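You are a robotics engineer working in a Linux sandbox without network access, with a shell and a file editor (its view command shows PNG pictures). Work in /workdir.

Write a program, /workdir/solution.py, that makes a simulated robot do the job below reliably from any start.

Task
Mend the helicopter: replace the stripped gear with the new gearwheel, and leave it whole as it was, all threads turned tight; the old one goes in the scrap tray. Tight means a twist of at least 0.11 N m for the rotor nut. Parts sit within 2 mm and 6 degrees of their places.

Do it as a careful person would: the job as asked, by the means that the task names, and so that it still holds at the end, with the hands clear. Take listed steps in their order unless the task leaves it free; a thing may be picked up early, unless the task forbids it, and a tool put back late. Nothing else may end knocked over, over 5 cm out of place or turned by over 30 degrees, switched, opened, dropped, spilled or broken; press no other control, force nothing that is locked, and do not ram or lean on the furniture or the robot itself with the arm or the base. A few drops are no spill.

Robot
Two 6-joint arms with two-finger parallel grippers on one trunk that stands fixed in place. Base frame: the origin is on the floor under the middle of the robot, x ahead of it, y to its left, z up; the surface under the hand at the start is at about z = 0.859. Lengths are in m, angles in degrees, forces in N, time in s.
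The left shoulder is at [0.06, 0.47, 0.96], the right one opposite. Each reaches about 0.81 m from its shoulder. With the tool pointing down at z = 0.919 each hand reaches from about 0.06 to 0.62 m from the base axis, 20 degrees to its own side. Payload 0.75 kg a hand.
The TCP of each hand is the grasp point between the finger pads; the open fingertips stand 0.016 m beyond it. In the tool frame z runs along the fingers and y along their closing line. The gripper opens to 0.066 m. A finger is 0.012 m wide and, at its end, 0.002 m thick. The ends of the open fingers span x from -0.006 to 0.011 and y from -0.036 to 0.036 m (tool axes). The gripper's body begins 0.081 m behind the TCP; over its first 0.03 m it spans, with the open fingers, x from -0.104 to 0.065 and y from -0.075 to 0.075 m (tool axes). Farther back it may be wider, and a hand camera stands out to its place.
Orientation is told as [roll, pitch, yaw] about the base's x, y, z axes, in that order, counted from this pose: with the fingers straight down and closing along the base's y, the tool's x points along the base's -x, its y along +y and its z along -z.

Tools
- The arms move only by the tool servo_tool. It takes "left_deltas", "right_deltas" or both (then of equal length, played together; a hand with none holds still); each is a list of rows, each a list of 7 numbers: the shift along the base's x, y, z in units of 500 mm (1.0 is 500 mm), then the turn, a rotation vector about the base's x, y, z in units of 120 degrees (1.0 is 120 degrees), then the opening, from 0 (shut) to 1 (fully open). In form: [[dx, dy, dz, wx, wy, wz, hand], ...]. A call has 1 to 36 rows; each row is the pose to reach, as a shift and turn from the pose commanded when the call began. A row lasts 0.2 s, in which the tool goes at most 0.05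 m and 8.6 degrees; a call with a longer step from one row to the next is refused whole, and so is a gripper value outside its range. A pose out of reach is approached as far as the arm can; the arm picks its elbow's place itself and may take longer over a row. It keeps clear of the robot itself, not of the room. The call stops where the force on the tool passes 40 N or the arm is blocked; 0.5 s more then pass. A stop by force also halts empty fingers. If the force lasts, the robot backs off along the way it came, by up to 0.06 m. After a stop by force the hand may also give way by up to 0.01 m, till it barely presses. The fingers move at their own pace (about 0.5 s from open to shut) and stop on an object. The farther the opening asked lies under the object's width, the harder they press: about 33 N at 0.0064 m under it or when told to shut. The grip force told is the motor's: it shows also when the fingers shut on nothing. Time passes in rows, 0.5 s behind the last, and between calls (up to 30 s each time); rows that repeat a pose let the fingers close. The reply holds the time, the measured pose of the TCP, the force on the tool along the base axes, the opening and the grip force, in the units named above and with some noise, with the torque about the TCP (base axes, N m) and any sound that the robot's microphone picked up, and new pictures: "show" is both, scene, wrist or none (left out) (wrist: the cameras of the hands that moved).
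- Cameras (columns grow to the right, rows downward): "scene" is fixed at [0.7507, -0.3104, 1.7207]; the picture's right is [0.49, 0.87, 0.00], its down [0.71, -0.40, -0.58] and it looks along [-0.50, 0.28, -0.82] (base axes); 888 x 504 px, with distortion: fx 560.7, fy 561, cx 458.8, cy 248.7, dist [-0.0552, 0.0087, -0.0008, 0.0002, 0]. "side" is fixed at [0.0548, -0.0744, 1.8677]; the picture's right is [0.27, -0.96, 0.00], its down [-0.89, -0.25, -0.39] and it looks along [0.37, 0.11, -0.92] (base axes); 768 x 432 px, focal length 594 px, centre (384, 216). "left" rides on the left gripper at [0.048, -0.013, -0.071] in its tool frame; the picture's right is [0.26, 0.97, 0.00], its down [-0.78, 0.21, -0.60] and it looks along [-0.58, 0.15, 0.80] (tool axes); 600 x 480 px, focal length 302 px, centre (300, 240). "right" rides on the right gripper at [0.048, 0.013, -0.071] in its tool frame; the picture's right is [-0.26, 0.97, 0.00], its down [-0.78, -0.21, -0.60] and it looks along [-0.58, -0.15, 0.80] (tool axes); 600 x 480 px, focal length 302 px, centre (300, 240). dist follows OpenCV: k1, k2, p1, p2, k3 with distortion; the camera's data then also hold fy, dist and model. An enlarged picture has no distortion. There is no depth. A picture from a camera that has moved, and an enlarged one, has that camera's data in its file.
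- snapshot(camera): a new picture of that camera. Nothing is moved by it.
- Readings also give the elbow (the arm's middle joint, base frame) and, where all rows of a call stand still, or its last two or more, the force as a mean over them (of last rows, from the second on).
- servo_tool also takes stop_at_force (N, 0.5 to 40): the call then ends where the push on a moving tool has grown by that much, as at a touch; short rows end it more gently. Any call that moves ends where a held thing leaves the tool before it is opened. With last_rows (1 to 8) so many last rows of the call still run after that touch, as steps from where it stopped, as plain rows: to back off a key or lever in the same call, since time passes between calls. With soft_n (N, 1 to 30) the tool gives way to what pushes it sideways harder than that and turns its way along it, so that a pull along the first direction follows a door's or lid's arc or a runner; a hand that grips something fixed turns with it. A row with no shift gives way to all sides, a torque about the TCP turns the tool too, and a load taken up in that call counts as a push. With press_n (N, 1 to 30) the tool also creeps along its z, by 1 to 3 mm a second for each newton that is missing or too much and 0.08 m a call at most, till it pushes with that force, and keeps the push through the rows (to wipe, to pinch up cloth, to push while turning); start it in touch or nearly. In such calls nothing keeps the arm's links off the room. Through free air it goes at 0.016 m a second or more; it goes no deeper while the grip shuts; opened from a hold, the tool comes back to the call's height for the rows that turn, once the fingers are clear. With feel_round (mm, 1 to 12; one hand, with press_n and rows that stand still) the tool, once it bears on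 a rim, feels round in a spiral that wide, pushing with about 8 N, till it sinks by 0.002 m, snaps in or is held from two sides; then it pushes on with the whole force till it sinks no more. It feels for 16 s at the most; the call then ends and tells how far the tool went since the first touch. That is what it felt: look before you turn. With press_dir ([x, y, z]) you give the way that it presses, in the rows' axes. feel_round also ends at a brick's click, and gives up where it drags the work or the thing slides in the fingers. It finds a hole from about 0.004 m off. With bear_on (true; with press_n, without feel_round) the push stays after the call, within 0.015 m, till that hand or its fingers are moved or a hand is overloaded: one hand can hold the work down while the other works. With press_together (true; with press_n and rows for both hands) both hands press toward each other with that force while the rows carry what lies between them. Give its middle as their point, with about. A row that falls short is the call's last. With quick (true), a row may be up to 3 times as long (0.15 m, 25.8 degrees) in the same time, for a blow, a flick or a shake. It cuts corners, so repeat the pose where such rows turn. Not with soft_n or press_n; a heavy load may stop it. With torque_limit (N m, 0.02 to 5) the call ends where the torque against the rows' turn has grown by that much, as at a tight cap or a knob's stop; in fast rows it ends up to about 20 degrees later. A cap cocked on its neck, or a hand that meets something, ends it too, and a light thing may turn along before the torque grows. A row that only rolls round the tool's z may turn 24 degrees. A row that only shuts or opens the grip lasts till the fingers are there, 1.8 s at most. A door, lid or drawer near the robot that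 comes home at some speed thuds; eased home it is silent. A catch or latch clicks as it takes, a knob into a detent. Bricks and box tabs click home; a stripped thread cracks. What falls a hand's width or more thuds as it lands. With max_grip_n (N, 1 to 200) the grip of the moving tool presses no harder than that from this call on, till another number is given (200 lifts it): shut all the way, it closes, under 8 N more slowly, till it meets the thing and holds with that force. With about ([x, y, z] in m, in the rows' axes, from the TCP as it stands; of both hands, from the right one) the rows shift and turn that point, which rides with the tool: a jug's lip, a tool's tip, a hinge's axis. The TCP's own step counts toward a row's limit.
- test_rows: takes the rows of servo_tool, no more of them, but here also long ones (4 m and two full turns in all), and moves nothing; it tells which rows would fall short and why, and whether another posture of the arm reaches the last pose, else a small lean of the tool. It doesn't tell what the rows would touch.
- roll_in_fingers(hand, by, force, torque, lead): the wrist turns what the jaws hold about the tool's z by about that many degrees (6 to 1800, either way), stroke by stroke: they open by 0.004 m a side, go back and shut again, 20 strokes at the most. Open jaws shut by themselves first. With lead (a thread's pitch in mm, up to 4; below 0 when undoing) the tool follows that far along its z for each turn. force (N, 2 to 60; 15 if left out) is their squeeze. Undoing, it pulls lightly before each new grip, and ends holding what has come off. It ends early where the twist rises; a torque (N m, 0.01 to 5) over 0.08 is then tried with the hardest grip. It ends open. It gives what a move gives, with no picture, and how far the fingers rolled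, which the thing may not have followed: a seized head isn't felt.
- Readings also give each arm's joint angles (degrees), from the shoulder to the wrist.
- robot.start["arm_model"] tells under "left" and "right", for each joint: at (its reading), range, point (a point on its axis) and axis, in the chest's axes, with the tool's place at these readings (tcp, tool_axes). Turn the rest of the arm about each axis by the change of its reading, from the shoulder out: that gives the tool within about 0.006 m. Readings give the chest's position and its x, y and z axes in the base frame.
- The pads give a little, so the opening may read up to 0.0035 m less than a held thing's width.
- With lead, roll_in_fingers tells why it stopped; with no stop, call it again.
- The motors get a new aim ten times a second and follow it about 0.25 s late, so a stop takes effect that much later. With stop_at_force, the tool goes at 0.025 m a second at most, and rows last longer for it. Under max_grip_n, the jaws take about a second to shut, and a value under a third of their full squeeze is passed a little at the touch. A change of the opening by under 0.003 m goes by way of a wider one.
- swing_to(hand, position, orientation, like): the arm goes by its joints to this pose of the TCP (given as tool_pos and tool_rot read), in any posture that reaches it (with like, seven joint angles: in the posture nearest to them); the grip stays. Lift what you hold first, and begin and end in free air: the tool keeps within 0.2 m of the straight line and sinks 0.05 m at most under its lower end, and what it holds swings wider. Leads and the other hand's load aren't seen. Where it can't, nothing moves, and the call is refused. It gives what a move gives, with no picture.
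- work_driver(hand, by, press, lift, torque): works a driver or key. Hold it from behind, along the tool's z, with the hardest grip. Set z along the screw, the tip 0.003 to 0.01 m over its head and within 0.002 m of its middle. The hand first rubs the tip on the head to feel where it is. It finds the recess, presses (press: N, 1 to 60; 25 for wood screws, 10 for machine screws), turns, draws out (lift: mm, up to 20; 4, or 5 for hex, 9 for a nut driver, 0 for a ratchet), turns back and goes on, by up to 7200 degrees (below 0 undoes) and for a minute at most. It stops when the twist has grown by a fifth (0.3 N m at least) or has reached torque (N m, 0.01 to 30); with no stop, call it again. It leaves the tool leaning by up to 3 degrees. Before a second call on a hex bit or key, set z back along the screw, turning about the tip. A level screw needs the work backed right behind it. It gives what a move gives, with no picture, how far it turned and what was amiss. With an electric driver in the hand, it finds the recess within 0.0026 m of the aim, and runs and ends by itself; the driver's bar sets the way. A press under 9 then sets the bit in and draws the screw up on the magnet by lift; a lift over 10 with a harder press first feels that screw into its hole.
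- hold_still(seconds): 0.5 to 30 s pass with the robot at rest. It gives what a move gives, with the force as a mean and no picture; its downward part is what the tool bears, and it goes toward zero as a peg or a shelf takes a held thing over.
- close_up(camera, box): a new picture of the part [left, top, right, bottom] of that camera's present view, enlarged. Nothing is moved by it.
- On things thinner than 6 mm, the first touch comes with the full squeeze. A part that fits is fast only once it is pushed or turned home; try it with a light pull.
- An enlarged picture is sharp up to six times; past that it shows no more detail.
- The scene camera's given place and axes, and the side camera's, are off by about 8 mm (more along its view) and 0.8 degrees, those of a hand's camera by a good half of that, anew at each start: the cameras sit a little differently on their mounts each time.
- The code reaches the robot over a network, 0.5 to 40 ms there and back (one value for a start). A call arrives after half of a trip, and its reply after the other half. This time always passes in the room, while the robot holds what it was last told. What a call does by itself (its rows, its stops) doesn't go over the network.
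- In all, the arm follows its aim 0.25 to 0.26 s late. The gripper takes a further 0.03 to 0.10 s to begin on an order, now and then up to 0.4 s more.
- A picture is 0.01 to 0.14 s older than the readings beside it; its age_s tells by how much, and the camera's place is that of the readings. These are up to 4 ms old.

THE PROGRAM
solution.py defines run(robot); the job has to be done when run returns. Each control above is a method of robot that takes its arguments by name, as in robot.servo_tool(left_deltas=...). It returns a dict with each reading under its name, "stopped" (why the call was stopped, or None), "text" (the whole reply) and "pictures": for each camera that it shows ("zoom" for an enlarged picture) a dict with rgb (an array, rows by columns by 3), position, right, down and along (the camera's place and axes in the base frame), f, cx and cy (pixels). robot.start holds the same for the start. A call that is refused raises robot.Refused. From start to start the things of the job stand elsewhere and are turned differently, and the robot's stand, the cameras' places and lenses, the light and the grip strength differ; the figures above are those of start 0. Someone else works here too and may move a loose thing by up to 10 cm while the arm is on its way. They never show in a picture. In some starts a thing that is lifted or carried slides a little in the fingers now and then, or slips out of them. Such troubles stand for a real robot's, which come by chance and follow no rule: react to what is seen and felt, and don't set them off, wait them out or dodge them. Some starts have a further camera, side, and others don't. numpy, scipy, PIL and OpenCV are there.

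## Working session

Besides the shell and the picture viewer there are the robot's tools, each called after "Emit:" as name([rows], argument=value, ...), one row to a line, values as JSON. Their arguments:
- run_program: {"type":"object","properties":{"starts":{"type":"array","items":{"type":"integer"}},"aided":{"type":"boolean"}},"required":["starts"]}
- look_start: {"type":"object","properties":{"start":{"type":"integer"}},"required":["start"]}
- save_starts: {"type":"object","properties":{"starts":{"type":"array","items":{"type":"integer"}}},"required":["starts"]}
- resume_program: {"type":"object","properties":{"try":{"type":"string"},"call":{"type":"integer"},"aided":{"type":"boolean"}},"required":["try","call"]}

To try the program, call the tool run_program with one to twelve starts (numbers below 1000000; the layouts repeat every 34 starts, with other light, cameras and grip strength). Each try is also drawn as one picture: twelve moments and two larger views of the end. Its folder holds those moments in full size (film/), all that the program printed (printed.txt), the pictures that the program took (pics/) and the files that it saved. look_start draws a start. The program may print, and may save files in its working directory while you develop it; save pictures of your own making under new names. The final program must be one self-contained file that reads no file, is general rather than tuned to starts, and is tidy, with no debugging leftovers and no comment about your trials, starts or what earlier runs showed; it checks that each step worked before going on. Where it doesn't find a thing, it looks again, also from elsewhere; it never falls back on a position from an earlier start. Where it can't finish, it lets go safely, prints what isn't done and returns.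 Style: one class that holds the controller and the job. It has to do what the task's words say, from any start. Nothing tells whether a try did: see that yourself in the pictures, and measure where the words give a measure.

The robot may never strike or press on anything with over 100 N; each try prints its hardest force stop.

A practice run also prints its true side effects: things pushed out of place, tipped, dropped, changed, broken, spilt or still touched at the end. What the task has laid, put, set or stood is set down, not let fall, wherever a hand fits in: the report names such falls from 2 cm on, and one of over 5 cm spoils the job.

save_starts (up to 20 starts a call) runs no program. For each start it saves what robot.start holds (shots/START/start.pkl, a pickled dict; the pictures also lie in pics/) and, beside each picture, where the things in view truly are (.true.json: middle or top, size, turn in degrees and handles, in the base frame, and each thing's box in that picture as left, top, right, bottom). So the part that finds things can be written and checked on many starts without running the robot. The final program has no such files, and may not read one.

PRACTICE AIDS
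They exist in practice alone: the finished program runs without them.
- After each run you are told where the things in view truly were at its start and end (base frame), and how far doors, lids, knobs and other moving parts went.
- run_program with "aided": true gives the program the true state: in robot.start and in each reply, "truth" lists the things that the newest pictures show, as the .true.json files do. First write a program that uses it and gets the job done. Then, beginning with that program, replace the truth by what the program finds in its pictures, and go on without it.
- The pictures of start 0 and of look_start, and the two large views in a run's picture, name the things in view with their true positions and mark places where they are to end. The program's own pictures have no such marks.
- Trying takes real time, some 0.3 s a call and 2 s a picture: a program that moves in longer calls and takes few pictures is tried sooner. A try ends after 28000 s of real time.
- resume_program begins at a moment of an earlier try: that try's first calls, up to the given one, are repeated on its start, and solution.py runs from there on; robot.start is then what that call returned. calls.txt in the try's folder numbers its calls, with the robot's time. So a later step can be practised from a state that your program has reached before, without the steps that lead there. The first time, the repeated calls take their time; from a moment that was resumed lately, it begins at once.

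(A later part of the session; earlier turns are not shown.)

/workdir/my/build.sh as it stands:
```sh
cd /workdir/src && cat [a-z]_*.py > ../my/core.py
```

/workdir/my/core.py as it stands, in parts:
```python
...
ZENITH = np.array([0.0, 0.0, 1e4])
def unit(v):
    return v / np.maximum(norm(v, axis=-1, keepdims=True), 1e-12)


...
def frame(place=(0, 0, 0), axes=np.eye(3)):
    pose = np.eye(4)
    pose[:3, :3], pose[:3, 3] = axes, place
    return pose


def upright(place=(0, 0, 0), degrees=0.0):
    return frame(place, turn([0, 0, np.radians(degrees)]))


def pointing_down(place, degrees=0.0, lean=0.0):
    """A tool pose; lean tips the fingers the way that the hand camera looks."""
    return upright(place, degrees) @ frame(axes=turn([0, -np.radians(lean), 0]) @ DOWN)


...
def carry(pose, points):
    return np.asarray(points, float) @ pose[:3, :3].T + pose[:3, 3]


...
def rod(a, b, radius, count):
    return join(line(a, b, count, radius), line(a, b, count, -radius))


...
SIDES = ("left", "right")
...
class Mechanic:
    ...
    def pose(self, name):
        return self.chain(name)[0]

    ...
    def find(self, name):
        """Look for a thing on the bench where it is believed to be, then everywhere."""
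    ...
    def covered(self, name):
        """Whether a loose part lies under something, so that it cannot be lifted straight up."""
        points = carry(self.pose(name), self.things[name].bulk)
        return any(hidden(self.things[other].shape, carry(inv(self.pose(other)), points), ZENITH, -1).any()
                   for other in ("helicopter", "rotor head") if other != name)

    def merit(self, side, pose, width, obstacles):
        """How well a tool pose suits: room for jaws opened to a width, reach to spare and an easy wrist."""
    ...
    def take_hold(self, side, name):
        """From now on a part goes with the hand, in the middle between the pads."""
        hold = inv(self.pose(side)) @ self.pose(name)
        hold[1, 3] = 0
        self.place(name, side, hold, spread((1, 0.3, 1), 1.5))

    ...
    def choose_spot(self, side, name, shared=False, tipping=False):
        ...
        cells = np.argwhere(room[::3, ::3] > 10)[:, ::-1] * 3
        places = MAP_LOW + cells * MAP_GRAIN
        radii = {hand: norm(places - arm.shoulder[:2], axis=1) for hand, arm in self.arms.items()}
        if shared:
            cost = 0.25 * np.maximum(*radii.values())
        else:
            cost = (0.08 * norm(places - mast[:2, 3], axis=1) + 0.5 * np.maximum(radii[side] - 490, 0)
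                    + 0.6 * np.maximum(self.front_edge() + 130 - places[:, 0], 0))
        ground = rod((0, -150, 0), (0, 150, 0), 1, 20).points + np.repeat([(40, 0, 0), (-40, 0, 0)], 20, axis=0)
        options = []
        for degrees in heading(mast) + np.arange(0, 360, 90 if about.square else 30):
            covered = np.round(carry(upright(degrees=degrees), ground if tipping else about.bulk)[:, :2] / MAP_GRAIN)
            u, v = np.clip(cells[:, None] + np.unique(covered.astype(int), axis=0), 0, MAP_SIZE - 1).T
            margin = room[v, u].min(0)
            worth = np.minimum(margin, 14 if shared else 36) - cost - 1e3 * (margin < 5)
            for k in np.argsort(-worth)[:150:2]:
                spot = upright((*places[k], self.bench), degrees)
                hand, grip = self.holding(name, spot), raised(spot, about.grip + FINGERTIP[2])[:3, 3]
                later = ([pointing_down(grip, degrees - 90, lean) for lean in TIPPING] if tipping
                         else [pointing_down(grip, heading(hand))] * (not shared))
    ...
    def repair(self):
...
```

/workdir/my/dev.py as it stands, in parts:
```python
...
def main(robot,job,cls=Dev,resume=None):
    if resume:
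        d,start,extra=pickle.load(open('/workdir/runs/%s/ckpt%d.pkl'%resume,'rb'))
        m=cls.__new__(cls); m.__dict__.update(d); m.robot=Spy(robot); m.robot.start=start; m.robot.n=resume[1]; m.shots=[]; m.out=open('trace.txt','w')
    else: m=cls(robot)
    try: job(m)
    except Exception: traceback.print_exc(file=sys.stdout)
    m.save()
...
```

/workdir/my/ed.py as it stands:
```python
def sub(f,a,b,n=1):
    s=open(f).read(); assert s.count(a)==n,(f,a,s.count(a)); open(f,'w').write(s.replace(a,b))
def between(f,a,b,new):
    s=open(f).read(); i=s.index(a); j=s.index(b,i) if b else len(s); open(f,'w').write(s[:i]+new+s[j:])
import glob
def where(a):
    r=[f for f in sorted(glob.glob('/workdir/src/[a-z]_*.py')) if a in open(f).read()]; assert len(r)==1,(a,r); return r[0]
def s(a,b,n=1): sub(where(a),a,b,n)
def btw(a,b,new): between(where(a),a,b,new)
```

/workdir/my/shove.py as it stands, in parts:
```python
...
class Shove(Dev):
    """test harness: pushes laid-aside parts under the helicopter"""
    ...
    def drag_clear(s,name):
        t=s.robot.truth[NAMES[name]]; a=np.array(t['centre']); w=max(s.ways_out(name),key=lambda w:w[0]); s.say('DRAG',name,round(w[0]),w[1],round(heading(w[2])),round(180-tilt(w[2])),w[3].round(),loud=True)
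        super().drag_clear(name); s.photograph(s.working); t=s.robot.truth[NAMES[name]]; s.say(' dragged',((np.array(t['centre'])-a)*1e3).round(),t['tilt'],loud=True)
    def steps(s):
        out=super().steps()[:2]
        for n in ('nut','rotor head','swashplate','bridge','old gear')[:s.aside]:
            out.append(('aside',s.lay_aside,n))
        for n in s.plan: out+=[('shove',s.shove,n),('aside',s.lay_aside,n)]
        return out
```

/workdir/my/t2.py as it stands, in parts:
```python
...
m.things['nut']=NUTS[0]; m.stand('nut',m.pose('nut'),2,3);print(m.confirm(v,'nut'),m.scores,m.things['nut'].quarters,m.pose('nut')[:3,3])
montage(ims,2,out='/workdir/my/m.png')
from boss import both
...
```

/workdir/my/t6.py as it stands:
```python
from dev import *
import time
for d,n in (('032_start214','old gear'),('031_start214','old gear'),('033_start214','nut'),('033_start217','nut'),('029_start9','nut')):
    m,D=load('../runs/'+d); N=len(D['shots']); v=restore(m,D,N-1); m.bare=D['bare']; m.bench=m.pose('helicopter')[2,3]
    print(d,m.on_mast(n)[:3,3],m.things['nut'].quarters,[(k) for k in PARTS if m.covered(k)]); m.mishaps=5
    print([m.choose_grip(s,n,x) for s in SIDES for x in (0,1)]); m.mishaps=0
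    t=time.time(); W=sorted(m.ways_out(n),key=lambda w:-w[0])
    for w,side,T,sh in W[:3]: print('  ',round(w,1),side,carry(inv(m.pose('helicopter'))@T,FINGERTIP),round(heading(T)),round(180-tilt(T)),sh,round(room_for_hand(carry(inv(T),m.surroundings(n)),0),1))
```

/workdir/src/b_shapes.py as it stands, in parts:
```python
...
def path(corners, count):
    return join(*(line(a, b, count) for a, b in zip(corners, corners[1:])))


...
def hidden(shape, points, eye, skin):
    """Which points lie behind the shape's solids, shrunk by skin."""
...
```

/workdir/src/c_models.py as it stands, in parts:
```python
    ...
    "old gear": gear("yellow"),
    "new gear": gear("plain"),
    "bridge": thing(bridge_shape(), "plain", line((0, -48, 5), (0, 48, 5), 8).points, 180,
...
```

```bash
cd /workdir/my; python3 - <<'E'
from ed import *
btw('    def covered(','    def merit(','''    def overhang(self, name):
        """The shift that brings a loose part out from under other things, so that it can be lifted."""
        points = carry(self.pose(name), self.things[name].bulk)
        under = np.any([hidden(self.things[other].shape, carry(inv(self.pose(other)), points), ZENITH, -1)
                        for other in ("helicopter", "rotor head") if other != name], axis=0)
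        if self.nodes[name].parent or not under.any():
            return np.zeros(3)
        way = unit((self.pose(name)[:3, 3] - points[under].mean(0)) * (1, 1, 0))
        return way * ((points[under] @ way).max() - (points @ way).min() + 6)

''')
s('''        if not mounted and self.mishaps < 5 and self.covered(name):
            return None
''','')
s('''        self.take_hold(side, name)
        start = self.pose(side)
''','''        start = frame(self.overhang(name)) @ self.pose(side)
        self.take_hold(side, name)
''')
btw('            for side, degrees, lean in product(','                merit = min(','''            for side, degrees, lean in product(SIDES, range(0, 360, 30), (10, 25)):
                touch = pointing_down(top, degrees, lean) @ frame(-FINGER_HEEL)
''')
s('''FINGERTIP = np.array([3.0, 0.0, 16.0])
''','''FINGERTIP, FINGER_HEEL = np.array([3.0, 0.0, 16.0]), np.array([8.7, 0.0, 16.0])
''')
E
bash build.sh; sed -i 's/\[(k) for k in PARTS if m.covered(k)\]/m.overhang(n)/' t6.py; python3 t6.py; cat >> shove.py <<'E'
class Drag(Shove):
    def drag(s,name):
        s.drag_clear(name); s.find(name)
    def steps(s):
        out=super().steps()
        return out+[('drag',s.drag,n) for n in ('nut','swashplate','bridge','old gear','new gear')]
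E
cat > ../solution.py <<'E'
import sys; sys.path.insert(0,'/workdir/my')
from shove import *
Shove.plan={'old gear':((-70,-115),(-2,-125),32,'right'),'new gear':((-70,-125),(-22,-135),32,'right'),'swashplate':((-75,110),(-24,115),17,'left'),'nut':((-70,110),(-22,110),12,'left')}
def run(robot): main(robot,lambda m:m.repair(),Drag)
E
sed -i "s/for n in s.plan: out+=\[('shove',s.shove,n),('aside',s.lay_aside,n)\]/for n in s.plan: out+=[('shove',s.shove,n),('aside',s.lay_aside,n) if n!='old gear' else ('scrap',s.scrap_old_gear)]/; s/('nut','swashplate','bridge','old gear','new gear')\]/('nut','swashplate','bridge','new gear')]/" shove.py
```

```text
032_start214 [ -14.69 -375.49    5.  ] 0 [0. 0. 0.]
[None, None, (180, 10), (350, 18)]
   12.4 right [  10.   -366.16   13.16] 90 10 [54.53  7.18  0.  ] 14.2
   11.8 right [  10.12 -372.68   13.16] 90 10 [54.53 -7.18  0.  ] 14.0
   11.3 right [ -34.23 -379.17   14.63] 0 25 [-54.53  -7.18   0.  ] 12.2
031_start214 [  -1.09 -145.99   -2.42] 0 [-35.89 -53.28  -0.  ]
[None, None, None, None]
   57.3 right [ -20.78 -148.71    7.19] 0 25 [-54.53  -7.18   0.  ] 13.9
   57.1 right [ -20.62 -142.18    7.18] 0 25 [-54.53   7.18   0.  ] 13.7
   55.9 right [ -19.24 -155.05    7.19] 0 25 [-50.81 -21.05   0.  ] 12.4
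033_start214 [-10.17 115.36  -4.01] 0 [-18.78   9.98  -0.  ]
[None, None, None, None]
   -955.0 left [ -7.39 118.21   9.98] 0 10 [-43.63  33.48   0.  ] -13.8
   -955.0 left [ -7.84 118.21  11.4 ] 0 25 [-43.63  33.48   0.  ] -8.6
   -955.0 left [ -8.15 121.02   9.97] 30 10 [-43.63  33.48   0.  ] -13.3
033_start217 [-14.09 110.69  -4.49] 0 [-18.01   5.67  -0.  ]
[None, None, None, None]
   -8.8 left [-13.44 112.12  10.92] 30 25 [-54.53  -7.18   0.  ] -2.7
   -13.0 left [-13.44 112.12  10.92] 30 25 [-50.81 -21.05   0.  ] -2.7
   -13.7 left [-12.36 110.36  10.92] 30 25 [-43.63 -33.48   0.  ] -1.4
029_start9 [  0.51  -1.6  146.01] 0 [0. 0. 0.]
[(210, 0), (260, 18), None, (60, 30)]
   34.3 left [ -0.49  -5.48 160.02] -60 10 [-50.81  21.05   0.  ] 25.0
   34.3 left [ -0.71  -5.09 161.44] -60 25 [-50.81  21.05   0.  ] 25.0
   33.9 left [  1.57  -3.43 160.02] -30 10 [-50.81  21.05   0.  ] 25.0
```

Emit:
run_program(starts=[214,219], aided=true)

```text
start 214: the program ran to its end; ended at 1492 s after 659 calls; force stops 0; side effects: none; picture: runs/036_start214/film.png
truly, at the start (base frame, m): gearwheel middle [0.322, 0.199, 0.876], turned 179.0 degrees; bearing bridge middle [0.448, 0.12, 0.945], turned -90.0 degrees; swashplate middle [0.448, 0.12, 0.961], turned -90.0 degrees; rotor head middle [0.448, 0.12, 0.985], turned -90.0 degrees; rotor nut middle [0.448, 0.12, 1.006], turned -90.0 degrees; stripped gear middle [0.448, 0.12, 0.928], turned -90.0 degrees; scrap tray top [0.413, -0.265, 0.872], turned -90.0 degrees; model helicopter middle [0.448, 0.042, 0.938], turned -90.0 degrees; scrap tray middle [0.413, -0.265, 0.881], turned -90.0 degrees; nut driver middle [0.605, 0.27, 0.877], turned 180.0 degrees
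truly, at the end (base frame, m): gearwheel middle [0.522, 0.739, 0.876], turned -178.0 degrees; bearing bridge middle [0.559, 0.603, 0.875], turned 88.0 degrees; swashplate middle [0.571, 0.438, 0.877], turned 3.0 degrees; rotor head middle [0.446, 0.466, 0.883], turned -89.0 degrees; rotor nut middle [0.52, 0.327, 0.874], turned -41.0 degrees; stripped gear middle [0.411, -0.268, 0.88], turned -89.0 degrees; scrap tray top [0.413, -0.265, 0.872], turned -90.0 degrees; white battery plug middle [0.607, 0.56, 0.872], turned 179.0 degrees; white battery minus lead middle [0.609, 0.633, 0.872]; white battery plus lead middle [0.616, 0.633, 0.872]; flight battery middle [0.608, 0.729, 0.883], turned -91.0 degrees; scrap tray middle [0.413, -0.265, 0.881], turned -90.0 degrees
truly, parts that move: pitch stick turns from 0 (shut) to 27 (open) degrees: -0 at the start, -0 to -0 on the way, -0 at the end; roll gimbal turns from 0 (shut) to 25 (open) degrees: 0 at the start, 0 to 0 on the way, 0 at the end; tape measure hook slides from 0 (shut) to 50 (open) mm: -0 at the start, -0 to -0 on the way, -0 at the end; rear left motor turns from 0 (shut) to 360 (open) degrees: -0 at the start, -0 to -0 on the way, -0 at the end; throttle stick turns from -27 (shut) to 27 (open) degrees: -27 at the start, -27 to -27 on the way, -27 at the end; temperature dial turns from 0 (shut) to 240 (open) degrees: 0 at the start, 0 to 0 on the way, 0 at the end; transmitter power switch turns from -12 (shut) to 12 (open) degrees: -12 at the start, -12 to -12 on the way, -12 at the end; yaw gimbal turns from 0 (shut) to 25 (open) degrees: 0 at the start, 0 to 0 on the way, 0 at the end
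Trying again: the swashplate slipped out of the fingers.
Trying again: the swashplate does not lie as it did.
349 SHOVED old gear [ -14. -104.    9.] 0
419 SHOVED new gear [ -27. -119.    9.] 0
479 SHOVED swashplate [-21. 127.  10.] 0
534 SHOVED nut [-16. 116.   7.] 0
Trying again: the nut was not where it had been.
595 DRAG nut 62 left 0 25 [-7. 55.  0.]
604  dragged [ 4. -3.  0.] 0
610 DRAG swashplate 70 left 0 10 [21. 51.  0.]
619  dragged [17. 25.  0.] 0
625 DRAG bridge 70 left 30 10 [44. 33.  0.]
636  dragged [43. 29.  0.] 0
642 DRAG new gear 70 left 30 10 [33. 44.  0.]
651  dragged [37. 41.  0.] 0
The helicopter is mended.

start 219: the program ran to its end; ended at 674 s after 324 calls; force stops 0; side effects: none; picture: runs/036_start219/film.png
truly, at the start (base frame, m): gearwheel middle [0.331, 0.292, 0.876], turned 152.0 degrees; bearing bridge middle [0.448, 0.22, 0.945], turned -90.0 degrees; swashplate middle [0.448, 0.22, 0.961], turned -90.0 degrees; rotor head middle [0.448, 0.22, 0.985], turned -90.0 degrees; rotor nut middle [0.448, 0.22, 1.006], turned -90.0 degrees; stripped gear middle [0.448, 0.22, 0.928], turned -90.0 degrees; scrap tray top [0.413, -0.165, 0.872], turned -90.0 degrees; model helicopter middle [0.448, 0.142, 0.938], turned -90.0 degrees; nut driver middle [0.605, 0.37, 0.877], turned 180.0 degrees; speed controller board middle [0.64, 0.24, 0.882], turned -90.0 degrees; flight battery middle [0.665, 0.441, 0.883], turned 91.0 degrees; scrap tray middle [0.413, -0.165, 0.881], turned -90.0 degrees; blue battery plus lead middle [0.653, 0.537, 0.872]
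truly, at the end (base frame, m): gearwheel middle [0.331, 0.292, 0.876], turned 152.0 degrees; bearing bridge middle [0.361, 0.442, 0.875], turned -90.0 degrees; swashplate middle [0.384, 0.099, 0.877], turned 2.0 degrees; rotor head middle [0.426, 0.566, 0.883], turned 90.0 degrees; rotor nut middle [0.542, 0.475, 0.874], turned 23.0 degrees; stripped gear middle [0.507, 0.645, 0.876], turned -31.0 degrees; scrap tray top [0.413, -0.165, 0.872], turned -90.0 degrees; model helicopter middle [0.444, 0.144, 0.938], turned -90.0 degrees; white battery minus lead middle [0.609, 0.733, 0.872]; nut driver middle [0.605, 0.37, 0.877], turned 180.0 degrees; white battery plus lead middle [0.616, 0.733, 0.872]
truly, parts that move: temperature dial turns from 0 (shut) to 240 (open) degrees: 0 at the start, 0 to 0 on the way, 0 at the end; pitch stick turns from 0 (shut) to 27 (open) degrees: -0 at the start, -0 to -0 on the way, -0 at the end; roll gimbal turns from 0 (shut) to 25 (open) degrees: 0 at the start, 0 to 0 on the way, 0 at the end; tape measure hook slides from 0 (shut) to 50 (open) mm: -0 at the start, -0 to -0 on the way, -0 at the end; soldering station switch turns from -12 (shut) to 12 (open) degrees: -12 at the start, -12 to -12 on the way, -12 at the end; throttle stick turns from -27 (shut) to 27 (open) degrees: -27 at the start, -27 to -27 on the way, -27 at the end; transmitter power switch turns from -12 (shut) to 12 (open) degrees: -12 at the start, -12 to -12 on the way, -12 at the end; yaw gimbal turns from 0 (shut) to 25 (open) degrees: 0 at the start, 0 to 0 on the way, 0 at the end
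Trying again: something is in the way of the old gear.
Trying again: something is in the way of the old gear.
Trying again: something is in the way of the old gear.
Trying again: something is in the way of the old gear.
Trying again: something is in the way of the old gear.
Trying again: something is in the way of the old gear.
Trying again: something is in the way of the old gear.
Trying again: something is in the way of the old gear.
Trying again: something is in the way of the old gear.
Trying again: something is in the way of the old gear.
Stopped: it went wrong again and again. Not done: shove; scrap; shove; aside; shove; aside; shove; aside; drag; drag; drag; drag.
```

```bash
cd /workdir/my; python3 - <<'E'
from ed import *
s('''        ground = rod((0, -150, 0), (0, 150, 0), 1, 20).points + np.repeat([(40, 0, 0), (-40, 0, 0)], 20, axis=0)
''','''        ground = path([(-40, 150, 0), (-40, -150, 0), (40, -150, 0), (40, 150, 0)], 20).points if tipping else about.bulk
''')
s('''carry(upright(degrees=degrees), ground if tipping else about.bulk)[:, :2]''','''carry(upright(degrees=degrees), ground)[:, :2]''')
s('''        ground = path([(-40, 150, 0), (-40, -150, 0), (40, -150, 0), (40, 150, 0)], 20).points if tipping else about.bulk
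''','''        ground = about.bulk
        if tipping:
            ground = np.array(list(product((-40, 0, 40), range(-150, 151, 15), [0])))
''')
E
bash build.sh; awk 'length>120{print FILENAME": "FNR}' core.py; cat > ../solution.py <<'E'
import sys; sys.path.insert(0,'/workdir/my')
from dev import *
def run(robot): main(robot,lambda m:m.repair())
E
python3 dry.py 5 | tail -3
```

```text
spot (left, nut, False) [ 65. 265.] -120;grip (left, rotor head, False) (-90, 0);spot (left, rotor head, False) [  2. 472.] 180;grip (left, swashplate, False) (-90, 0);spot (left, swashplate, False) [ 74. 130.] 90;grip (left, bridge, False) (-90, 0);spot (left, bridge, False) [92. 13.] 0;grip (left, old gear, False) (330, 18);spot (left, old gear, True) [ -88. -266.] 0;grip (right, old gear, False) (40, 10);grip (left, new gear, False) (0, 0);grip (left, bridge, False) (-90, 0);grip (left, swashplate, False) (-90, 0);grip (left, rotor head, False) (-90, 0);grip (left, nut, False) (10, 0);
Stopped: the nut does not take the thread. Not done: start the nut; tighten the nut; see that all parts sit right.
5 calls 629 pics 187 t 1087 cpu 27
```

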